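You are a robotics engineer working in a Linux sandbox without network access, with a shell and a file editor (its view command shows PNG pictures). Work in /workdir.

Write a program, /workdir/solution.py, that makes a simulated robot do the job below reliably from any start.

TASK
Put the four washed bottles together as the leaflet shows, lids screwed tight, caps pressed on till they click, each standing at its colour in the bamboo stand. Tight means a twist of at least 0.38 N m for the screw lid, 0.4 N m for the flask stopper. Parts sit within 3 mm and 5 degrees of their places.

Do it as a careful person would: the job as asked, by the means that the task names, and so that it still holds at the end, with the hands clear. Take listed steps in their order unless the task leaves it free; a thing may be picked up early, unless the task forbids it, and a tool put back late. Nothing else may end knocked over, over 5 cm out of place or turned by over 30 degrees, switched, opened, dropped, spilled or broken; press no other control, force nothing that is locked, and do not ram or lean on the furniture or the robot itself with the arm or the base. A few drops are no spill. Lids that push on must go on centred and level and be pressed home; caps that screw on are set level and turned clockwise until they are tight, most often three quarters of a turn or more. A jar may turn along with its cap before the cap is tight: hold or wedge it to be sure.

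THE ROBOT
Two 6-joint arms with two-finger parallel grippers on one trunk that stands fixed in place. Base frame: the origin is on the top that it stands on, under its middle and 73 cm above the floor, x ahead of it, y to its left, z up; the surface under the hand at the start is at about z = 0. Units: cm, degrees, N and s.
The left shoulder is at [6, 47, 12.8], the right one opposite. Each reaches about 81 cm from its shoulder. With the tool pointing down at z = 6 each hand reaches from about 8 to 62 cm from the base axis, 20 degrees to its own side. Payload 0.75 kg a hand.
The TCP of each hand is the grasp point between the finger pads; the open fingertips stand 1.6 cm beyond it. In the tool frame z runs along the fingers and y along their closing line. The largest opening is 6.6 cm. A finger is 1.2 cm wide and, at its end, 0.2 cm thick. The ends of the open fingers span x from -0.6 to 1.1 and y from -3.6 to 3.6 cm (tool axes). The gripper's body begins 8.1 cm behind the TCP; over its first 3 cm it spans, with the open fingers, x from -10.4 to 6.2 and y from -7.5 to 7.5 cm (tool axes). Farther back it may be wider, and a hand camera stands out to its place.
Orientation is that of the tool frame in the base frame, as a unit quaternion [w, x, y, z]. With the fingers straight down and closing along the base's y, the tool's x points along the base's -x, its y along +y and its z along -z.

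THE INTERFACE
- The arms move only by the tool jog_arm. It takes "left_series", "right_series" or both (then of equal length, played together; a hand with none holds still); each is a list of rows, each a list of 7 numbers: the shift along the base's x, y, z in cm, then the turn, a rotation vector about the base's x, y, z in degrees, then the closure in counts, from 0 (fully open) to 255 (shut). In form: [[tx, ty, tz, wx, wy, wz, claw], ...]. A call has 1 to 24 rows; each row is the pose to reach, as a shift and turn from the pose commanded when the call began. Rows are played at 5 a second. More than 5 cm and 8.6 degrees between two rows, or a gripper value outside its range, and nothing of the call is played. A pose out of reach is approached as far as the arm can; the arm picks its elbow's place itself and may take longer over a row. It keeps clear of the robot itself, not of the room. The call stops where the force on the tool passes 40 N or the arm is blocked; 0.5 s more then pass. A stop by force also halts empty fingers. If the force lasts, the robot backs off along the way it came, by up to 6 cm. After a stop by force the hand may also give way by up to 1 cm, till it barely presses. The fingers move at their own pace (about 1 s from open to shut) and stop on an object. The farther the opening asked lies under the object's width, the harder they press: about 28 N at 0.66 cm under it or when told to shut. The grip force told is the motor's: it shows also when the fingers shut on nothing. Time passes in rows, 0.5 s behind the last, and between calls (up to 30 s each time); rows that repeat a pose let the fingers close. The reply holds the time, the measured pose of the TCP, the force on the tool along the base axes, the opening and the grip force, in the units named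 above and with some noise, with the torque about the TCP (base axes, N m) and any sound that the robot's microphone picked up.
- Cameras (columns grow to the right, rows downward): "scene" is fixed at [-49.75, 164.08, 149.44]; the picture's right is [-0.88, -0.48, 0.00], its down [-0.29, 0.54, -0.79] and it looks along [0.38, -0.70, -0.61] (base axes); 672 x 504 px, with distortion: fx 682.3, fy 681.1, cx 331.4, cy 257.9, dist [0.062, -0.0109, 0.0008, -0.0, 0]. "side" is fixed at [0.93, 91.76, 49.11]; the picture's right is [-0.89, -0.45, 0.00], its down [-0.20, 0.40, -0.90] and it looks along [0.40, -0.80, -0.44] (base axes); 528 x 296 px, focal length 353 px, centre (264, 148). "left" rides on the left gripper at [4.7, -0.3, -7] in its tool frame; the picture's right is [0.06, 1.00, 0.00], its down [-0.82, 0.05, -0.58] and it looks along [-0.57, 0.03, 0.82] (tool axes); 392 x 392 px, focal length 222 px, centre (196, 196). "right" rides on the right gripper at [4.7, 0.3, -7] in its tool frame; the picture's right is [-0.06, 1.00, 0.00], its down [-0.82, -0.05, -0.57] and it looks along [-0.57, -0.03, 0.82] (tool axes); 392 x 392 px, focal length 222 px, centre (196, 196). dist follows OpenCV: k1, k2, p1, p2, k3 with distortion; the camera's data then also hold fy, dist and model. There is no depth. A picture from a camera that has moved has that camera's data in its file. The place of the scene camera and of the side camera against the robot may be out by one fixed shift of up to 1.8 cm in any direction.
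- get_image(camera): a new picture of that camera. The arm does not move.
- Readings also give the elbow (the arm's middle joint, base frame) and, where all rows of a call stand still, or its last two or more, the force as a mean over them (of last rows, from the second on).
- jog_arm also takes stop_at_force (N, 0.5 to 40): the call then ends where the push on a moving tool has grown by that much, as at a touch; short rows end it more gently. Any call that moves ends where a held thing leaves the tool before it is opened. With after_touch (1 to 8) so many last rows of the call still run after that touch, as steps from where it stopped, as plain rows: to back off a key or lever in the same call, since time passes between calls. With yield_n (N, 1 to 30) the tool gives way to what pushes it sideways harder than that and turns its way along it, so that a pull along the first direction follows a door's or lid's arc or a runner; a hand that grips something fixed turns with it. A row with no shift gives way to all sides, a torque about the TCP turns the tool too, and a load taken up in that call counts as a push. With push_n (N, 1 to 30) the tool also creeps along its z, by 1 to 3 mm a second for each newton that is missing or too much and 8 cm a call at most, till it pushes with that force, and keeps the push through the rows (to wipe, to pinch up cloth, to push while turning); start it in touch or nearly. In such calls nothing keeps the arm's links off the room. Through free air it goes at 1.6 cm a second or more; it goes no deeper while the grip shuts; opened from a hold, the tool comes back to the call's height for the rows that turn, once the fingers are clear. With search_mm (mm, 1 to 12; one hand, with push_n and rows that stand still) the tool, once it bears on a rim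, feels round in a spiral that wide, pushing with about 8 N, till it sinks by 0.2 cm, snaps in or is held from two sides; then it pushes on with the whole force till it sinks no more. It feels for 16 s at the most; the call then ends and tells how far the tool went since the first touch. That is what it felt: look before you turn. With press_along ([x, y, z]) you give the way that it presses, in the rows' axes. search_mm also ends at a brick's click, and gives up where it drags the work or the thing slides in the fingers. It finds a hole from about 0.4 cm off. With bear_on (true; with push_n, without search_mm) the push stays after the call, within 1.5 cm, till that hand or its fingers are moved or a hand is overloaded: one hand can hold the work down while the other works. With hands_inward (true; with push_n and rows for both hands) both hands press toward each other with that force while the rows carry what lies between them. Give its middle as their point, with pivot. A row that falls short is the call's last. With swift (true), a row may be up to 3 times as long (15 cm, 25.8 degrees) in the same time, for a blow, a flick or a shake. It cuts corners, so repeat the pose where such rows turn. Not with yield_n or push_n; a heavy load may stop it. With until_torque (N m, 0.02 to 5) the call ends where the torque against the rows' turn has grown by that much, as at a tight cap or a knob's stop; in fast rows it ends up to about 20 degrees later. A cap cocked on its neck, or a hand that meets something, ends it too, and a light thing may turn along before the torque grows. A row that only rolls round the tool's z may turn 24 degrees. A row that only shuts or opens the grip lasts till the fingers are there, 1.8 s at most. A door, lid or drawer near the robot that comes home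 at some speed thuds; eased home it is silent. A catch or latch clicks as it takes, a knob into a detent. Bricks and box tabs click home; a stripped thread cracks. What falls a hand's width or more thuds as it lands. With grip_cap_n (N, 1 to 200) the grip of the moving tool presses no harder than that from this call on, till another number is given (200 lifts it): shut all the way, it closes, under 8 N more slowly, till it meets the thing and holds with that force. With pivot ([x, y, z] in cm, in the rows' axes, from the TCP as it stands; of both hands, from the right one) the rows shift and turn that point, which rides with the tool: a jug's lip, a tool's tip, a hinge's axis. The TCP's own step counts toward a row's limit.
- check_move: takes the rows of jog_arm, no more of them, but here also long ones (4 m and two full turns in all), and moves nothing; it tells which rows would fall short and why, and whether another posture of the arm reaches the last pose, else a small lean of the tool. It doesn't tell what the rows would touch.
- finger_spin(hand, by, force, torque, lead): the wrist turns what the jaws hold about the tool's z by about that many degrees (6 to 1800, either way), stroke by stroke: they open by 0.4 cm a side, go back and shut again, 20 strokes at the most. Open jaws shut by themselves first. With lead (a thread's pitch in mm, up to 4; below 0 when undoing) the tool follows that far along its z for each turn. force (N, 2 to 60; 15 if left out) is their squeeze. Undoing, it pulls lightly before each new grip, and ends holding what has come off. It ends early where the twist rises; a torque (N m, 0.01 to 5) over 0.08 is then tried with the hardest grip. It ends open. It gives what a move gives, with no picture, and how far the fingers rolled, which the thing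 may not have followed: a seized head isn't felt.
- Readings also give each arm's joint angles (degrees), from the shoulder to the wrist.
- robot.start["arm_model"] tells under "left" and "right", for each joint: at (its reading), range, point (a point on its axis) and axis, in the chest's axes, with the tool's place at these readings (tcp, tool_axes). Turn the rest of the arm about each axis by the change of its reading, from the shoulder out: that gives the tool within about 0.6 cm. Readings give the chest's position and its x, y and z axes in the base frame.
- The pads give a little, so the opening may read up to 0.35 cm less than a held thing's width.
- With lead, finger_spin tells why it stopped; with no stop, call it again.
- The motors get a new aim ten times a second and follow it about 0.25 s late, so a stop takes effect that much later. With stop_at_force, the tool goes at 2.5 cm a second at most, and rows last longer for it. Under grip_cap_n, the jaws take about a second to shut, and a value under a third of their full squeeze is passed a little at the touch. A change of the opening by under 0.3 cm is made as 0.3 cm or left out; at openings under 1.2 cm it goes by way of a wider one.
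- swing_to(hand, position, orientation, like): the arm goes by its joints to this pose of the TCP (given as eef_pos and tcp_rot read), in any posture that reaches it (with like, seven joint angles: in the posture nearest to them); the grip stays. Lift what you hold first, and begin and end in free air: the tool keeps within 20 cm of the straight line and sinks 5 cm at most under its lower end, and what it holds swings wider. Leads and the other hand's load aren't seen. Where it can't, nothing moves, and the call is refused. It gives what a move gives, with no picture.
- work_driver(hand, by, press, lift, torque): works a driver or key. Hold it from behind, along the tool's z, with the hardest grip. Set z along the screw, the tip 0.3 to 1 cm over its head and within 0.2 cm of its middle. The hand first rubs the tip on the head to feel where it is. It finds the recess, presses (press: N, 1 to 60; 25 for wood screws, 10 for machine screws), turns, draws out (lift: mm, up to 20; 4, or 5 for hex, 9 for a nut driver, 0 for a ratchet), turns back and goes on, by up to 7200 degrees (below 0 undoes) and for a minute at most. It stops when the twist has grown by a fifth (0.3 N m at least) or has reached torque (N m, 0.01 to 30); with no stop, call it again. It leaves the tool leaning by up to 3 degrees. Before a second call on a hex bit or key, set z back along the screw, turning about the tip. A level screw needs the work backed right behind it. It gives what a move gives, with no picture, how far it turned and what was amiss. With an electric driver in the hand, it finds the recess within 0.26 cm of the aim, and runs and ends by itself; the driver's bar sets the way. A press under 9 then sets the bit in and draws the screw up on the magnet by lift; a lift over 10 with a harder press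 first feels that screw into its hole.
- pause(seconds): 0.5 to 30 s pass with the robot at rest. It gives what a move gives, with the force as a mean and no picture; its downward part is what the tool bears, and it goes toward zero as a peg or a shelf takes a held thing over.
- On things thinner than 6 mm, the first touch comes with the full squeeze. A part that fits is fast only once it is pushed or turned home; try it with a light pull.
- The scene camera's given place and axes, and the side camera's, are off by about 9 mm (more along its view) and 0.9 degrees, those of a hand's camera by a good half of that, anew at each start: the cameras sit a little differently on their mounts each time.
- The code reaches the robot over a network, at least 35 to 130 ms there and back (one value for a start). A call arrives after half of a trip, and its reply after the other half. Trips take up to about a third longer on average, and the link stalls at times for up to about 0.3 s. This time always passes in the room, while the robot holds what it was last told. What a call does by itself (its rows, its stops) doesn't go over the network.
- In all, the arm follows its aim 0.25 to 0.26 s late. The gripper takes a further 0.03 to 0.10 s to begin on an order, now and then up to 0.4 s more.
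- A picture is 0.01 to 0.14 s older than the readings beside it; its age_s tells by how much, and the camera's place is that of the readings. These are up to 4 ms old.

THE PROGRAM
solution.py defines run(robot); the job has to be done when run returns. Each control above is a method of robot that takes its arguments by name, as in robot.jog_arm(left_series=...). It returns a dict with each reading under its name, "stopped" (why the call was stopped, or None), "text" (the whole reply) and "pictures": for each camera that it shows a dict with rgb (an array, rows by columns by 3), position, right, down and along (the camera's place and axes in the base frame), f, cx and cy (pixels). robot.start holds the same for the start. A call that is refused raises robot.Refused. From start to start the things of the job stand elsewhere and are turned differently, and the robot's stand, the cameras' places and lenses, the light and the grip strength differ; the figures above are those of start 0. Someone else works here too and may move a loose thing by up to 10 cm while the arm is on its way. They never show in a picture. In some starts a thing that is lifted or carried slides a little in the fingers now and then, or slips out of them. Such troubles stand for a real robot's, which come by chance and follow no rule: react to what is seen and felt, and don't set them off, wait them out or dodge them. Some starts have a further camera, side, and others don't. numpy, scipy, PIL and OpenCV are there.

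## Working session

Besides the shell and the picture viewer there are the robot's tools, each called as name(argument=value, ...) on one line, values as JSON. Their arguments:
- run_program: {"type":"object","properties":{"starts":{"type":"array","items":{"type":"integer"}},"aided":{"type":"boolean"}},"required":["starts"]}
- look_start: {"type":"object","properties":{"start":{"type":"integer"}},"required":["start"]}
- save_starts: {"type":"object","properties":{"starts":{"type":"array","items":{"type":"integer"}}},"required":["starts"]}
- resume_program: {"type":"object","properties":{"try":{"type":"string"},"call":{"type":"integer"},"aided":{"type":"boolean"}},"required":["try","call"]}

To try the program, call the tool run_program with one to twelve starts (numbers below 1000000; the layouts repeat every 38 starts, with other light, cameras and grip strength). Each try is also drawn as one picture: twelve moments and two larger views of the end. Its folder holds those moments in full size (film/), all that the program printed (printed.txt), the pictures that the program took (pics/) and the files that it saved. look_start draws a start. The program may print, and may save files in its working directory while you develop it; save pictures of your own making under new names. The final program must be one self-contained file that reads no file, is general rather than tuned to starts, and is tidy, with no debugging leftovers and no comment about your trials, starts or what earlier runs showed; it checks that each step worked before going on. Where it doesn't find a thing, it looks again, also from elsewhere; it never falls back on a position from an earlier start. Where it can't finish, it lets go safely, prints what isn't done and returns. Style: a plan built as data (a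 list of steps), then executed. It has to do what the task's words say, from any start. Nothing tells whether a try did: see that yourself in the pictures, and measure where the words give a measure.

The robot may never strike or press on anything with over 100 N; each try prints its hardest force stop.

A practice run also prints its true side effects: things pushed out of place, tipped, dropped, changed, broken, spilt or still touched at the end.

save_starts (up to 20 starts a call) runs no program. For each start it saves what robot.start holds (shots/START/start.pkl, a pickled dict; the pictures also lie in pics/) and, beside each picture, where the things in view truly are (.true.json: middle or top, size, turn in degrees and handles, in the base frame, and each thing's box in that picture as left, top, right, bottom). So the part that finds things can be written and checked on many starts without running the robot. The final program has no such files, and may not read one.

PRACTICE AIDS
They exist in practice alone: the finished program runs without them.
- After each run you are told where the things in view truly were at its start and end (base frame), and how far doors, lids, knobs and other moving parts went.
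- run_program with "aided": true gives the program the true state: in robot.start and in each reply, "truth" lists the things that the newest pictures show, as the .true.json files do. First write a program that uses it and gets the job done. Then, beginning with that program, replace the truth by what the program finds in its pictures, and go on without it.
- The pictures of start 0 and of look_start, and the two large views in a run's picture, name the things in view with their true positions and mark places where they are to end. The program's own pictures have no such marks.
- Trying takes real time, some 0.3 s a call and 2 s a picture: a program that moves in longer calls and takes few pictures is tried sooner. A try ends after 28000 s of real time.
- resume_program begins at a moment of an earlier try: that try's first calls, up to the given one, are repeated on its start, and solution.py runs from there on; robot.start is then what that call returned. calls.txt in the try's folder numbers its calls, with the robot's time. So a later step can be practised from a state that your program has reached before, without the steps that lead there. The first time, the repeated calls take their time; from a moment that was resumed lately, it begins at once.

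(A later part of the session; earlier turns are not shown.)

run_program(starts=[55,56,57,58,59,60,61,62,63,64,65,66], aided=true)

```text
start 55: the program ran to its end; ended at 1452 s after 1051 calls; force stops 0; side effects: none; picture: runs/035_start55/film.png
truly, at the start (base frame, cm): bamboo bottle stand middle [40.5, 5.8, 1.7], turned -88.0 degrees; infuser bottle middle [56.3, 31.4, 8.0], turned 77.0 degrees; fruit basket middle [43.5, -20.0, 4.9], turned 43.0 degrees; pip sieve middle [30.7, -3.1, 1.3], turned 140.0 degrees; mixer bottle middle [53.5, -40.8, 7.5], turned -150.0 degrees; wire mixing ball middle [22.6, -4.4, 1.8], turned -98.0 degrees; strainer middle [44.2, -38.6, 1.3], turned -66.0 degrees; tea flask middle [60.5, 40.7, 8.3], turned 54.0 degrees; tea basket middle [24.6, 41.7, 3.6], turned -149.0 degrees; filter bottle middle [57.1, -23.5, 8.5], turned 62.0 degrees; filter holder middle [10.3, 19.1, 4.1], turned -168.0 degrees; carbon filter middle [35.1, -29.0, 2.6], turned 128.0 degrees; screw lid middle [34.2, -21.0, 2.3], turned -170.0 degrees; spout cap middle [23.8, 22.0, 1.0], turned -97.0 degrees; screw lid middle [35.6, 34.3, 2.2], turned -32.0 degrees; spout cap middle [20.8, -15.4, 1.0], turned 100.0 degrees
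truly, at the end (base frame, cm): bamboo bottle stand middle [40.1, 5.7, 1.7], turned -90.0 degrees; infuser bottle middle [40.3, 19.2, 8.8], turned 0.0 degrees; fruit basket middle [40.3, 19.1, 13.2], turned 59.0 degrees; pip sieve middle [40.3, 19.0, 18.3], turned 154.0 degrees; mixer bottle middle [40.5, 10.2, 8.3], turned 179.0 degrees; wire mixing ball middle [40.0, 9.9, 3.0], turned 125.0 degrees; strainer middle [40.6, 10.2, 15.7], turned -105.0 degrees; tea flask middle [40.4, 1.2, 9.1], turned -18.0 degrees; tea basket middle [40.3, 1.2, 14.9], turned -134.0 degrees; filter bottle middle [40.5, -7.8, 9.3], turned -23.0 degrees; filter holder middle [40.5, -7.8, 14.9], turned 43.0 degrees; carbon filter middle [40.4, -7.8, 18.0], turned 41.0 degrees; screw lid middle [40.3, 19.2, 17.8], turned 103.0 degrees; spout cap middle [40.3, 19.2, 19.6], turned -83.0 degrees; screw lid middle [40.5, 10.2, 16.7], turned 135.0 degrees; spout cap middle [40.5, 10.2, 18.4], turned 129.0 degrees
ALL DONE 1051 1452 cpu 45

start 56: the program ran to its end; ended at 1146 s after 847 calls; force stops 0; side effects: none; picture: runs/035_start56/film.png
truly, at the start (base frame, cm): bamboo bottle stand middle [37.7, -6.9, 1.7], turned -87.0 degrees; infuser bottle middle [34.8, 18.8, 8.0], turned 37.0 degrees; fruit basket middle [52.0, -31.3, 4.9], turned 178.0 degrees; pip sieve middle [27.7, -4.4, 1.3], turned 13.0 degrees; mixer bottle middle [50.9, -44.8, 7.5], turned 20.0 degrees; wire mixing ball middle [26.0, 39.6, 1.8], turned -43.0 degrees; strainer middle [41.3, -51.3, 1.3], turned -33.0 degrees; tea flask middle [49.4, 39.6, 8.3], turned 23.0 degrees; tea basket middle [45.1, 26.2, 3.6], turned 141.0 degrees; filter bottle middle [50.1, -21.3, 8.5],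 turned -91.0 degrees; filter holder middle [47.8, 18.8, 4.1], turned -157.0 degrees; carbon filter middle [15.8, -34.3, 2.6], turned -171.0 degrees; screw lid middle [31.7, -35.8, 2.3], turned 134.0 degrees; spout cap middle [15.9, -2.2, 1.0], turned -106.0 degrees; screw lid middle [20.5, 9.2, 2.2], turned -94.0 degrees; spout cap middle [19.9, -11.6, 1.0], turned -169.0 degrees
truly, at the end (base frame, cm): bamboo bottle stand middle [37.7, -6.9, 1.7], turned -87.0 degrees; infuser bottle middle [37.5, 6.6, 8.8], turned -82.0 degrees; pip sieve middle [37.5, 6.6, 18.3], turned -84.0 degrees; mixer bottle middle [37.7, -2.4, 8.3], turned -39.0 degrees; wire mixing ball middle [37.3, -1.9, 3.1], turned 134.0 degrees; strainer middle [37.7, -2.3, 15.7], turned -81.0 degrees; tea flask middle [38.1, -11.4, 9.1], turned -152.0 degrees; tea basket middle [38.0, -11.4, 14.9], turned -63.0 degrees; filter bottle middle [38.7, -20.3, 9.3], turned -128.0 degrees; filter holder middle [38.7, -20.3, 14.9], turned 83.0 degrees; carbon filter middle [38.7, -20.3, 18.0], turned 130.0 degrees; screw lid middle [37.5, 6.6, 17.8], turned -36.0 degrees; spout cap middle [37.5, 6.6, 19.6], turned -79.0 degrees; screw lid middle [37.7, -2.4, 16.7], turned 46.0 degrees; spout cap middle [37.7, -2.4, 18.4], turned 177.0 degrees; flask stopper middle [38.1, -11.4, 17.4], turned 122.0 degrees
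ALL DONE 847 1146 cpu 44

start 57: the program ran to its end; ended at 1117 s after 810 calls; force stops 0; side effects: none; picture: runs/035_start57/film.png
truly, at the start (base frame, cm): bamboo bottle stand middle [39.1, 13.5, 1.7], turned 90.0 degrees; infuser bottle middle [59.2, 36.7, 8.0], turned -20.0 degrees; fruit basket middle [46.6, -33.3, 4.9], turned 113.0 degrees; pip sieve middle [11.1, 2.4, 1.3], turned -145.0 degrees; mixer bottle middle [36.5, -33.6, 7.5], turned -28.0 degrees; wire mixing ball middle [25.4, 14.7, 1.8], turned -169.0 degrees; strainer middle [14.0, -30.0, 1.3], turned -65.0 degrees; tea flask middle [52.4, 47.6, 8.3], turned -65.0 degrees; tea basket middle [43.4, 39.2, 3.6], turned 154.0 degrees; filter bottle middle [45.8, -16.1, 8.5], turned -14.0 degrees; filter holder middle [38.8, 47.2, 4.1], turned 78.0 degrees; carbon filter middle [27.5, 1.0, 2.6], turned -29.0 degrees; screw lid middle [37.0, -23.6, 2.3], turned 153.0 degrees; spout cap middle [24.5, 27.0, 1.0], turned -10.0 degrees; screw lid middle [30.8, 38.4, 2.2], turned 76.0 degrees; spout cap middle [20.2, 5.1, 1.0], turned -138.0 degrees
truly, at the end (base frame, cm): bamboo bottle stand middle [39.1, 13.5, 1.7], turned 90.0 degrees; infuser bottle middle [38.8, 0.0, 8.8], turned -107.0 degrees; fruit basket middle [38.8, 0.0, 13.1], turned 77.0 degrees; mixer bottle middle [38.8, 9.0, 8.3], turned -66.0 degrees; wire mixing ball middle [38.3, 9.4, 3.0], turned 159.0 degrees; strainer middle [38.9, 9.0, 15.7], turned -66.0 degrees; tea flask middle [38.8, 18.0, 9.1], turned 139.0 degrees; tea basket middle [38.8, 17.9, 14.9], turned 12.0 degrees; filter bottle middle [38.9, 27.0, 9.3], turned 7.0 degrees; filter holder middle [38.9, 27.1, 14.9], turned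 -18.0 degrees; carbon filter middle [38.9, 27.2, 18.0], turned -59.0 degrees; screw lid middle [38.8, 0.0, 17.8], turned -20.0 degrees; spout cap middle [38.8, 0.0, 19.6], turned -13.0 degrees; screw lid middle [38.8, 9.0, 16.7], turned -115.0 degrees; spout cap middle [38.8, 9.0, 18.4], turned -118.0 degrees; flask stopper middle [38.8, 18.0, 17.4], turned -82.0 degrees
ALL DONE 810 1117 cpu 42

start 58: the program ran to its end; ended at 1260 s after 896 calls; force stops 1, the hardest at 41 N; side effects: none; picture: runs/035_start58/film.png
truly, at the start (base frame, cm): bamboo bottle stand middle [43.6, 6.8, 1.7], turned -90.0 degrees; infuser bottle middle [44.3, 34.8, 8.0], turned -47.0 degrees; fruit basket middle [27.5, -31.2, 4.9], turned 18.0 degrees; pip sieve middle [38.4, -18.2, 1.3], turned -158.0 degrees; mixer bottle middle [55.6, -35.3, 7.5], turned 124.0 degrees; wire mixing ball middle [28.5, 9.2, 1.8], turned 88.0 degrees; strainer middle [35.2, -26.8, 1.3], turned -6.0 degrees; tea flask middle [62.5, 34.7, 8.3], turned -117.0 degrees; tea basket middle [33.4, 24.7, 3.6], turned 29.0 degrees; filter bottle middle [58.4, -25.8, 8.5], turned 147.0 degrees; filter holder middle [39.7, 46.3, 4.1], turned 167.0 degrees; carbon filter middle [32.6, -11.1, 2.6], turned 3.0 degrees; screw lid middle [23.5, -20.6, 2.3], turned -92.0 degrees; spout cap middle [15.9, 7.3, 1.0], turned -16.0 degrees; screw lid middle [21.7, 36.7, 2.2], turned 117.0 degrees; spout cap middle [19.3, -2.6, 1.0], turned 177.0 degrees
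truly, at the end (base frame, cm): bamboo bottle stand middle [43.6, 6.8, 1.7], turned -90.0 degrees; infuser bottle middle [43.8, 20.3, 8.8], turned -153.0 degrees; fruit basket middle [43.8, 20.3, 13.2], turned -10.0 degrees; pip sieve middle [43.8, 20.3, 18.3], turned -157.0 degrees; mixer bottle middle [44.0, 11.2, 8.3], turned 96.0 degrees; wire mixing ball middle [43.8, 11.8, 3.0], turned -94.0 degrees; strainer middle [44.0, 11.2, 15.7], turned -23.0 degrees; tea flask middle [44.1, 2.3, 9.1], turned 93.0 degrees; tea basket middle [44.0, 2.3, 14.9], turned -91.0 degrees; filter bottle middle [44.0, -6.8, 9.3], turned 140.0 degrees; filter holder middle [43.9, -6.9, 14.9], turned 81.0 degrees; carbon filter middle [43.9, -6.9, 18.0], turned -31.0 degrees; screw lid middle [43.8, 20.3, 17.8], turned 124.0 degrees; spout cap middle [43.8, 20.3, 19.6], turned 24.0 degrees; screw lid middle [44.0, 11.2, 16.7], turned -49.0 degrees; spout cap middle [44.0, 11.2, 18.4], turned -149.0 degrees
Trouble: the right arm was stopped: stopped in row 1 (right hand): the force on the tool passed its limit at 41 N (the readings are from after the stop); the commanded pose is now the measured one.
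ALL DONE 896 1260 cpu 43

start 59: the program ran to its end; ended at 1044 s after 794 calls; force stops 0; side effects: none; picture: runs/035_start59/film.png
truly, at the start (base frame, cm): bamboo bottle stand middle [39.5, 15.0, 1.7], turned -90.0 degrees; infuser bottle middle [48.5, 46.5, 8.0], turned 28.0 degrees; fruit basket middle [11.6, -3.3, 4.9], turned -11.0 degrees; pip sieve middle [25.0, 24.6, 1.3], turned -166.0 degrees; mixer bottle middle [57.5, -20.7, 7.5], turned -52.0 degrees; wire mixing ball middle [49.9, 21.3, 1.8], turned 167.0 degrees; strainer middle [20.8, -16.5, 1.3], turned -166.0 degrees; tea flask middle [52.4, 58.5, 8.3], turned -164.0 degrees; tea basket middle [31.0, 38.2, 3.6], turned 96.0 degrees; filter bottle middle [47.6, -19.9, 8.5], turned 169.0 degrees; filter holder middle [38.9, 45.1, 4.1], turned 95.0 degrees; carbon filter middle [33.7, -35.2, 2.6], turned 12.0 degrees; screw lid middle [30.3, -16.7, 2.3], turned -91.0 degrees; spout cap middle [30.5, 31.5, 1.0], turned -176.0 degrees; screw lid middle [25.6, 46.2, 2.2], turned -66.0 degrees; spout cap middle [28.2, 14.2, 1.0], turned -173.0 degrees
truly, at the end (base frame, cm): bamboo bottle stand middle [39.5, 15.0, 1.7], turned -90.0 degrees; infuser bottle middle [40.0, 28.4, 8.8], turned -42.0 degrees; pip sieve middle [40.0, 28.4, 18.3], turned 174.0 degrees; mixer bottle middle [39.9, 19.5, 8.3], turned -24.0 degrees; wire mixing ball middle [39.5, 19.0, 3.0], turned 36.0 degrees; strainer middle [39.9, 19.5, 15.7], turned 170.0 degrees; tea flask middle [39.9, 10.4, 9.1], turned 93.0 degrees; tea basket middle [39.9, 10.4, 14.9], turned 25.0 degrees; filter bottle middle [39.9, 1.4, 9.3], turned 114.0 degrees; filter holder middle [39.9, 1.4, 14.9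], turned -31.0 degrees; carbon filter middle [39.8, 1.4, 18.0], turned -36.0 degrees; screw lid middle [40.0, 28.4, 17.8], turned 170.0 degrees; spout cap middle [40.0, 28.4, 19.6], turned -172.0 degrees; screw lid middle [39.9, 19.5, 16.7], turned 113.0 degrees; spout cap middle [39.9, 19.5, 18.4], turned -142.0 degrees; flask stopper middle [39.9, 10.4, 17.4], turned 30.0 degrees
The wire ball was not heard to land.
ALL DONE 794 1044 cpu 41

start 60: the program ran to its end; ended at 1313 s after 934 calls; force stops 0; side effects: none; picture: runs/035_start60/film.png
truly, at the start (base frame, cm): bamboo bottle stand middle [36.2, -11.0, 1.7], turned -91.0 degrees; infuser bottle middle [38.6, 13.9, 8.0], turned -149.0 degrees; fruit basket middle [36.7, -46.6, 4.9], turned -164.0 degrees; pip sieve middle [16.2, -21.8, 1.3], turned 112.0 degrees; mixer bottle middle [45.1, -50.7, 7.5], turned -91.0 degrees; wire mixing ball middle [22.6, -6.1, 1.8], turned 174.0 degrees; strainer middle [27.2, -59.3, 1.3], turned -107.0 degrees; tea flask middle [47.1, 17.7, 8.3], turned -5.0 degrees; tea basket middle [23.8, 45.0, 3.6], turned -165.0 degrees; filter bottle middle [38.6, -38.2, 8.5], turned -95.0 degrees; filter holder middle [28.8, 15.6, 4.1], turned -43.0 degrees; carbon filter middle [6.1, -12.6, 2.6], turned -94.0 degrees; screw lid middle [23.4, -39.9, 2.3], turned 15.0 degrees; spout cap middle [16.5, 12.9, 1.0], turned 120.0 degrees; screw lid middle [10.1, 26.9, 2.2], turned -4.0 degrees; spout cap middle [20.2, -12.4, 1.0], turned -41.0 degrees
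truly, at the end (base frame, cm): bamboo bottle stand middle [36.2, -11.0, 1.7], turned -91.0 degrees; infuser bottle middle [37.0, 2.5, 8.8], turned -177.0 degrees; fruit basket middle [37.1, 2.4, 13.2], turned -128.0 degrees; mixer bottle middle [36.6, -6.6, 8.3], turned -86.0 degrees; wire mixing ball middle [36.4, -6.6, 3.0], turned 89.0 degrees; strainer middle [36.5, -6.7, 15.7], turned -86.0 degrees; tea flask middle [36.3, -15.5, 9.1], turned -153.0 degrees; tea basket middle [36.4, -15.5, 14.9], turned -27.0 degrees; filter bottle middle [36.1, -24.5, 9.3], turned -111.0 degrees; filter holder middle [36.2, -24.5, 14.9], turned -111.0 degrees; screw lid middle [37.0, 2.5, 17.8], turned 175.0 degrees; spout cap middle [37.0, 2.5, 19.6], turned 138.0 degrees; screw lid middle [36.6, -6.6, 16.7], turned 174.0 degrees; spout cap middle [36.6, -6.6, 18.4], turned -55.0 degrees; flask stopper middle [36.3, -15.5, 17.4], turned 104.0 degrees; flask cup middle [36.3, -15.5, 17.7], turned 167.0 degrees
Trouble: the green lid is not seen on its bottle.
ALL DONE 934 1313 cpu 49

start 61: the program ran to its end; ended at 1197 s after 838 calls; force stops 0; side effects: none; picture: runs/035_start61/film.png
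truly, at the start (base frame, cm): bamboo bottle stand middle [39.9, 0.9, 1.7], turned -94.0 degrees; infuser bottle middle [63.2, 33.8, 8.0], turned 13.0 degrees; fruit basket middle [31.7, -50.2, 4.9], turned -38.0 degrees; pip sieve middle [23.0, 3.9, 1.3], turned 61.0 degrees; mixer bottle middle [51.6, -31.2, 7.5], turned 70.0 degrees; wire mixing ball middle [20.7, 13.7, 1.8], turned 41.0 degrees; strainer middle [29.7, -27.5, 1.3], turned 7.0 degrees; tea flask middle [46.2, 27.9, 8.3], turned 54.0 degrees; tea basket middle [23.1, 20.7, 3.6], turned -34.0 degrees; filter bottle middle [38.9, -31.0, 8.5], turned -13.0 degrees; filter holder middle [65.4, 46.3, 4.1], turned -75.0 degrees; carbon filter middle [36.4, -23.5, 2.6], turned -160.0 degrees; screw lid middle [25.8, -19.4, 2.3], turned -83.0 degrees; spout cap middle [30.9, 31.7, 1.0], turned -101.0 degrees; screw lid middle [16.7, 29.8, 2.2], turned 87.0 degrees; spout cap middle [16.2, 5.9, 1.0], turned -57.0 degrees
truly, at the end (base frame, cm): bamboo bottle stand middle [39.9, 0.9, 1.7], turned -95.0 degrees; infuser bottle middle [41.1, 14.3, 8.8], turned -70.0 degrees; fruit basket middle [41.2, 14.3, 13.1], turned 46.0 degrees; pip sieve middle [41.2, 14.2, 18.3], turned 32.0 degrees; mixer bottle middle [40.6, 5.4, 8.3], turned -2.0 degrees; wire mixing ball middle [39.9, 5.2, 3.1], turned 86.0 degrees; strainer middle [40.6, 5.4, 15.7], turned -85.0 degrees; tea flask middle [39.9, -3.7, 9.1], turned -4.0 degrees; tea basket middle [39.8, -3.7, 14.9], turned -84.0 degrees; filter bottle middle [39.2, -12.7, 9.3], turned -26.0 degrees; filter holder middle [39.2, -12.6, 14.9], turned 125.0 degrees; carbon filter middle [39.1, -12.6, 18.0], turned -164.0 degrees; screw lid middle [41.1, 14.3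, 17.8], turned 158.0 degrees; spout cap middle [41.1, 14.3, 19.6], turned -114.0 degrees; screw lid middle [40.6, 5.4, 16.7], turned -98.0 degrees; spout cap middle [40.6, 5.4, 18.4], turned -33.0 degrees
ALL DONE 838 1197 cpu 43

start 62: the program ran to its end; ended at 1216 s after 919 calls; force stops 0; side effects: none; picture: runs/035_start62/film.png
truly, at the start (base frame, cm): bamboo bottle stand middle [37.4, 15.1, 1.7], turned -94.0 degrees; infuser bottle middle [50.9, 45.1, 8.0], turned -6.0 degrees; fruit basket middle [19.7, -30.5, 4.9], turned 65.0 degrees; pip sieve middle [47.5, 7.9, 1.3], turned 179.0 degrees; mixer bottle middle [60.8, -19.5, 7.5], turned -150.0 degrees; wire mixing ball middle [23.0, 47.0, 1.8], turned -168.0 degrees; strainer middle [28.9, -33.2, 1.3], turned 101.0 degrees; tea flask middle [64.0, 52.7, 8.3], turned -84.0 degrees; tea basket middle [19.8, 28.6, 3.6], turned -23.0 degrees; filter bottle middle [30.5, -21.1, 8.5], turned 95.0 degrees; filter holder middle [23.1, 53.2, 4.1], turned -1.0 degrees; carbon filter middle [10.9, -8.7, 2.6], turned -92.0 degrees; screw lid middle [34.2, -12.1, 2.3], turned -106.0 degrees; spout cap middle [17.0, 19.4, 1.0], turned 5.0 degrees; screw lid middle [33.9, 44.6, 2.2], turned -40.0 degrees; spout cap middle [25.6, 17.7, 1.0], turned 41.0 degrees
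truly, at the end (base frame, cm): bamboo bottle stand middle [37.2, 14.7, 1.7], turned -94.0 degrees; infuser bottle middle [38.5, 28.1, 8.8], turned -34.0 degrees; fruit basket middle [38.5, 28.1, 13.2], turned 138.0 degrees; pip sieve middle [38.4, 28.2, 18.4], turned -156.0 degrees; mixer bottle middle [37.8, 19.3, 8.3], turned -68.0 degrees; strainer middle [37.7, 19.3, 15.7], turned -174.0 degrees; tea flask middle [36.7, 9.1, 9.5], turned 152.0 degrees; tea basket middle [36.2, 8.1, 15.2], turned -85.0 degrees; filter bottle middle [36.6, 1.3, 9.3], turned 40.0 degrees; filter holder middle [36.6, 1.2, 14.9], turned 136.0 degrees; carbon filter middle [36.6, 1.2, 18.0], turned -73.0 degrees; screw lid middle [34.2, -12.1, 2.3], turned -106.0 degrees; spout cap middle [17.0, 19.4, 1.0], turned 5.0 degrees; screw lid middle [33.9, 44.6, 2.2], turned -40.0 degrees; spout cap middle [25.6, 17.7, 1.0], turned 41.0 degrees; flask stopper middle [36.1, 7.6, 17.7], turned -6.0 degrees
Trouble: the stopper is not seen on its bottle.
Trouble: the stopper lies where it cannot be taken.
Trouble: the stopper was not found.
Trouble: the stopper was not found.
Trouble: the stopper was not found.
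Trouble: the stopper was not found.
916 he {step.part}")
<run_path>.Trouble: gave up on the stopper

start 63: the program ran to its end; ended at 1092 s after 824 calls; force stops 0; side effects: none; picture: runs/035_start63/film.png
truly, at the start (base frame, cm): bamboo bottle stand middle [37.1, -3.0, 1.7], turned -91.0 degrees; infuser bottle middle [48.0, 19.2, 8.0], turned -154.0 degrees; fruit basket middle [48.4, 1.5, 4.9], turned 129.0 degrees; pip sieve middle [17.6, 11.0, 1.3], turned 159.0 degrees; mixer bottle middle [61.5, -41.5, 7.5], turned 142.0 degrees; wire mixing ball middle [21.3, -4.6, 1.8], turned 67.0 degrees; strainer middle [36.8, -47.6, 1.3], turned 134.0 degrees; tea flask middle [34.3, 48.6, 8.3], turned 54.0 degrees; tea basket middle [11.7, 30.5, 3.6], turned -38.0 degrees; filter bottle middle [45.8, -31.9, 8.5], turned -130.0 degrees; filter holder middle [45.8, 28.5, 4.1], turned -90.0 degrees; carbon filter middle [27.8, -25.2, 2.6], turned 152.0 degrees; screw lid middle [19.4, -31.9, 2.3], turned 146.0 degrees; spout cap middle [26.5, 2.3, 1.0], turned 148.0 degrees; screw lid middle [19.6, 21.4, 2.2], turned -147.0 degrees; spout cap middle [14.3, -14.9, 1.0], turned 33.0 degrees
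truly, at the end (base frame, cm): bamboo bottle stand middle [37.1, -3.0, 1.7], turned -91.0 degrees; infuser bottle middle [37.7, 10.5, 8.8], turned 136.0 degrees; fruit basket middle [37.7, 10.5, 13.2], turned 57.0 degrees; pip sieve middle [37.7, 10.4, 18.3], turned 124.0 degrees; mixer bottle middle [37.6, 1.6, 8.3], turned 115.0 degrees; wire mixing ball middle [37.6, 0.9, 3.0], turned 155.0 degrees; strainer middle [37.6, 1.6, 15.7], turned 100.0 degrees; tea flask middle [37.4, -7.6, 9.1], turned -46.0 degrees; tea basket middle [37.4, -7.6, 14.9], turned -166.0 degrees; filter bottle middle [37.0, -16.5, 9.3], turned -139.0 degrees; filter holder middle [37.0, -16.6, 14.9], turned 161.0 degrees; carbon filter middle [37.0, -16.5, 18.0], turned 116.0 degrees; screw lid middle [37.7, 10.5, 17.8], turned 50.0 degrees; spout cap middle [37.7, 10.5, 19.6], turned 166.0 degrees; screw lid middle [37.6, 1.6, 16.7], turned 58.0 degrees; spout cap middle [37.6, 1.6, 18.4], turned 60.0 degrees
Trouble: the mixer bottle slipped out of the fingers.
ALL DONE 824 1092 cpu 43

start 64: the program ran to its end; ended at 1044 s after 758 calls; force stops 0; side effects: none; picture: runs/035_start64/film.png
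truly, at the start (base frame, cm): bamboo bottle stand middle [38.3, 4.7, 1.7], turned -90.0 degrees; infuser bottle middle [43.6, 33.4, 8.0], turned -111.0 degrees; fruit basket middle [24.8, 12.6, 4.9], turned -154.0 degrees; pip sieve middle [27.2, 3.3, 1.3], turned -58.0 degrees; mixer bottle middle [33.2, -31.2, 7.5], turned 153.0 degrees; wire mixing ball middle [14.9, 6.2, 1.8], turned 43.0 degrees; strainer middle [35.9, -47.0, 1.3], turned -102.0 degrees; tea flask middle [36.2, 44.3, 8.3], turned -42.0 degrees; tea basket middle [15.1, 15.2, 3.6], turned 169.0 degrees; filter bottle middle [47.2, -24.9, 8.5], turned -87.0 degrees; filter holder middle [7.8, 28.2, 4.1], turned -82.0 degrees; carbon filter middle [29.4, -22.4, 2.6], turned 105.0 degrees; screw lid middle [25.7, -14.6, 2.3], turned -29.0 degrees; spout cap middle [18.4, 24.8, 1.0], turned -94.0 degrees; screw lid middle [33.1, 29.2, 2.2], turned -175.0 degrees; spout cap middle [28.6, -5.0, 1.0], turned -112.0 degrees
truly, at the end (base frame, cm): bamboo bottle stand middle [38.3, 4.7, 1.7], turned -90.0 degrees; infuser bottle middle [38.5, 18.3, 8.8], turned 159.0 degrees; fruit basket middle [38.5, 18.4, 13.2], turned 159.0 degrees; pip sieve middle [38.5, 18.3, 18.3], turned -97.0 degrees; mixer bottle middle [38.6, 9.3, 8.3], turned 71.0 degrees; wire mixing ball middle [38.2, 9.9, 3.0], turned -55.0 degrees; strainer middle [38.7, 9.2, 15.7], turned -156.0 degrees; tea flask middle [38.7, 0.2, 9.1], turned -155.0 degrees; tea basket middle [38.8, 0.2, 14.9], turned 123.0 degrees; filter bottle middle [38.6, -8.9, 9.3], turned -108.0 degrees; filter holder middle [38.6, -8.9, 14.9], turned -25.0 degrees; carbon filter middle [38.5, -8.9, 18.0], turned 61.0 degrees; screw lid middle [38.5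, 18.3, 17.8], turned -163.0 degrees; spout cap middle [38.5, 18.3, 19.6], turned -75.0 degrees; screw lid middle [38.6, 9.3, 16.7], turned -40.0 degrees; spout cap middle [38.6, 9.3, 18.4], turned -140.0 degrees
ALL DONE 758 1044 cpu 40

start 65: the program ran to its end; ended at 1297 s after 898 calls; force stops 1, the hardest at 40 N; side effects: none; picture: runs/035_start65/film.png
truly, at the start (base frame, cm): bamboo bottle stand middle [42.2, -13.1, 1.7], turned -90.0 degrees; infuser bottle middle [43.8, 19.0, 8.0], turned -10.0 degrees; fruit basket middle [54.4, -40.2, 4.9], turned 142.0 degrees; pip sieve middle [26.2, -12.7, 1.3], turned -11.0 degrees; mixer bottle middle [36.1, -56.4, 7.5], turned 84.0 degrees; wire mixing ball middle [21.0, 10.8, 1.8], turned 80.0 degrees; tea flask middle [34.3, 40.7, 8.3], turned 23.0 degrees; tea basket middle [53.2, 20.0, 3.6], turned -175.0 degrees; filter bottle middle [40.9, -39.0, 8.5], turned -24.0 degrees; filter holder middle [26.3, 26.7, 4.1], turned -68.0 degrees; carbon filter middle [17.5, -13.4, 2.6], turned 121.0 degrees; screw lid middle [29.5, -44.6, 2.3], turned 75.0 degrees; spout cap middle [30.3, 0.3, 1.0], turned -54.0 degrees; screw lid middle [34.9, 13.3, 2.2], turned -4.0 degrees; spout cap middle [25.2, -20.5, 1.0], turned 82.0 degrees; flask stopper middle [20.0, -59.7, 1.5], turned 134.0 degrees
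truly, at the end (base frame, cm): bamboo bottle stand middle [42.2, -13.1, 1.7], turned -90.0 degrees; infuser bottle middle [42.5, 0.4, 8.8], turned 116.0 degrees; fruit basket middle [42.5, 0.4, 13.2], turned -33.0 degrees; pip sieve middle [42.5, 0.5, 18.3], turned 147.0 degrees; mixer bottle middle [42.4, -8.7, 8.3], turned 72.0 degrees; wire mixing ball middle [42.0, -8.9, 3.0], turned 3.0 degrees; tea flask middle [42.4, -17.7, 9.1], turned 179.0 degrees; tea basket middle [42.4, -17.7, 14.9], turned -12.0 degrees; filter bottle middle [42.5, -26.7, 9.3], turned -41.0 degrees; filter holder middle [42.5, -26.6, 14.9], turned -174.0 degrees; carbon filter middle [42.5, -26.7, 18.0], turned 44.0 degrees; screw lid middle [42.5, 0.4, 17.8], turned -177.0 degrees; spout cap middle [42.5, 0.4, 19.6], turned -42.0 degrees; screw lid middle [42.4, -8.7, 16.7], turned -166.0 degrees; spout cap middle [42.4, -8.7, 18.4], turned 75.0 degrees; flask stopper middle [42.4, -17.7, 17.4], turned 20.0 degrees
Trouble: the left arm was stopped: stopped in row 1 (left hand): the force on the tool passed its limit at 40 N (the readings are from after the stop); the commanded pose is now the measured one.
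ALL DONE 898 1297 cpu 43

start 66: the program ran to its end; ended at 1167 s after 843 calls; force stops 0; side effects: none; picture: runs/035_start66/film.png
truly, at the start (base frame, cm): bamboo bottle stand middle [37.6, 12.1, 1.7], turned -96.0 degrees; infuser bottle middle [57.2, 47.1, 8.0], turned -45.0 degrees; fruit basket middle [48.6, 2.2, 4.9], turned 75.0 degrees; pip sieve middle [18.7, 11.8, 1.3], turned 28.0 degrees; mixer bottle middle [54.4, -25.6, 7.5], turned 27.0 degrees; wire mixing ball middle [47.3, 44.2, 1.8], turned 30.0 degrees; strainer middle [52.7, -13.5, 1.3], turned 130.0 degrees; tea flask middle [46.1, 54.3, 8.3], turned 101.0 degrees; tea basket middle [7.9, 22.1, 3.6], turned -100.0 degrees; filter bottle middle [44.0, -13.4, 8.5], turned -28.0 degrees; filter holder middle [70.0, 54.8, 4.1], turned -122.0 degrees; carbon filter middle [8.1, -5.6, 2.6], turned 167.0 degrees; screw lid middle [30.0, -15.7, 2.3], turned -88.0 degrees; spout cap middle [21.9, 27.0, 1.0], turned -65.0 degrees; screw lid middle [35.6, 47.7, 2.2], turned 65.0 degrees; spout cap middle [21.8, 3.6, 1.0], turned -49.0 degrees
truly, at the end (base frame, cm): bamboo bottle stand middle [37.7, 12.1, 1.7], turned -96.0 degrees; infuser bottle middle [39.5, 25.5, 8.8], turned -159.0 degrees; fruit basket middle [39.4, 25.4, 13.1], turned 17.0 degrees; pip sieve middle [39.4, 25.5, 18.3], turned -14.0 degrees; mixer bottle middle [38.6, 16.5, 8.3], turned -28.0 degrees; wire mixing ball middle [38.4, 16.2, 3.0], turned 44.0 degrees; tea flask middle [37.6, 7.5, 9.1], turned -71.0 degrees; tea basket middle [37.6, 7.6, 14.9], turned -179.0 degrees; filter bottle middle [36.6, -1.4, 9.3], turned -50.0 degrees; filter holder middle [36.6, -1.5, 14.9],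 turned 139.0 degrees; carbon filter middle [36.5, -1.5, 18.0], turned 26.0 degrees; screw lid middle [39.5, 25.5, 17.8], turned 129.0 degrees; spout cap middle [39.5, 25.5, 19.6], turned -47.0 degrees; screw lid middle [38.6, 16.5, 16.7], turned 154.0 degrees; spout cap middle [38.6, 16.5, 18.4], turned -24.0 degrees; flask stopper middle [37.6, 7.5, 17.4], turned 23.0 degrees
Trouble: the filter bottle slipped out of the fingers.
ALL DONE 843 1167 cpu 43
```

```bash
cd /workdir; python3 dev/verdict.py 035 | sed -E "s/'[a-z0-9. ]+:unseen',? ?//g"; cd runs/035_start62; n=$(awk '/TROUBLE/{print $1; exit}' notes.txt); awk -v n=$n '$1>=n-50 && $1<=n+1' notes.txt | cut -c1-120 | tail -34
```

```text
55 [] stand 0.4/-2 tw [0.71, 0.66, 0.73, 0.79] rounds 9 snaps 4 thuds 1 tips 0 searches 2
56 [] stand 0.0/0 tw [0.74, 0.82, 1.05, 0.72] rounds 4 snaps 4 thuds 1 tips 0 searches 1
57 [] stand 0.0/0 tw [0.67, 0.72, 0.71, 0.83] rounds 4 snaps 4 thuds 1 tips 1 searches 0
58 [] stand 0.0/0 tw [0.85, 0.67, 0.69, 0.79] rounds 4 snaps 4 thuds 1 tips 0 searches 0
59 [] stand 0.0/0 tw [0.82, 1.06, 0.75, 0.73] rounds 4 snaps 4 thuds 0 tips 0 searches 4
60 [] stand 0.0/0 tw [0.75, 0.74, 0.66, 0.88] rounds 4 snaps 4 thuds 1 tips 0 searches 1
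61 [] stand 0.0/-1 tw [0.82, 0.69, 0.68, 0.89] rounds 4 snaps 4 thuds 1 tips 0 searches 0
62 ['tea flask:1.20,+0.45,11@919', 'tea basket:2.31,+0.30,11@919', 'lid5.6:40.47,-15.55,0@919', 'lid5.8:25.73,-14.55,0@919', 'stopper:2.81,+0.20,11@919', ] stand 0.4/0 tw [0.71, 0.39] rounds 2 snaps 0 thuds 1 tips 0 searches 30
63 [] stand 0.0/0 tw [0.71, 0.72, 0.72, 0.89] rounds 4 snaps 4 thuds 1 tips 0 searches 1
64 [] stand 0.0/0 tw [0.81, 0.7, 0.68, 0.79] rounds 4 snaps 4 thuds 1 tips 0 searches 0
65 [] stand 0.0/0 tw [0.79, 0.88, 0.78, 0.7] rounds 5 snaps 4 thuds 1 tips 0 searches 0
66 [] stand 0.1/0 tw [0.97, 1.05, 0.68, 0.67] rounds 4 snaps 4 thuds 1 tips 0 searches 1
 480  625.6 run down stopper left 16.11 130 0.07 [-0.22 -0.07 -0.21]
 486  635.8 measure stopper [0.01 0.01 -0.16] 0.48 66.97 0.94 
 490  645.2 run down stopper left 16.10 130 0.11 [-0.03 0.00 -0.27]
 496  655.4 measure stopper [-0.02 -0.04 -0.12] 0.62 66.97 0.97 
 500  663.9 run down stopper left 8.21 110 0.32 [-0.26 0.02 -0.19]
 506  673.2 measure stopper [-0.01 0.14 -0.09] 0.66 62.50 0.98 
 511  681.3   twist 9.60 0.13 [0.04 -0.01 0.14] [4.30 -4.20 4.30]
 512  682.1   twist 10.20 0.11 [0.06 -0.08 0.12] [5.40 -5.80 6.40]
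 513  682.8   twist 10.80 0.25 [0.11 0.03 0.27] [5.70 -4.70 6.70]
 514  683.8   twist 11.40 0.26 [0.11 0.01 0.28] [5.30 -4.10 5.10]
 515  684.6   twist 12.00 0.39 [-0.24 0.07 0.34] [2.90 -0.60 5.70]
 516  685.4   twist 12.50 0.08 [0.03 0.20 0.08] [5.00 -4.10 7.10]
 517  686.6   twist 12.50 0.19 [0.04 0.11 0.19] [2.70 0.80 5.50]
 518  688.0   twist 12.50 0.29 [-0.04 -0.12 0.29] [0.30 5.10 2.70]
 519  688.7   twist 12.50 0.30 [-0.11 -0.12 0.28] [1.60 5.60 4.20]
 520  690.0   twist 12.50 0.10 [-0.13 -0.15 0.08] [-0.90 9.00 -0.10]
 521  690.8   twist 12.50 0.35 [-0.17 0.06 0.31] [1.60 4.40 8.80]
 522  691.8   twist 12.50 0.11 [-0.13 -0.03 0.09] [-1.40 9.10 2.00]
 523  693.1   twist 12.50 0.19 [0.07 0.17 0.20] [1.80 4.10 6.60]
 524  694.4   twist 12.50 -0.01 [-0.26 0.11 -0.06] [-0.30 12.00 5.80]
 530  703.3 measure stopper [-0.22 0.17 0.05] 0.04 5.03 0.08 
 530  703.3 TROUBLE the stopper is not seen on its bottle
```

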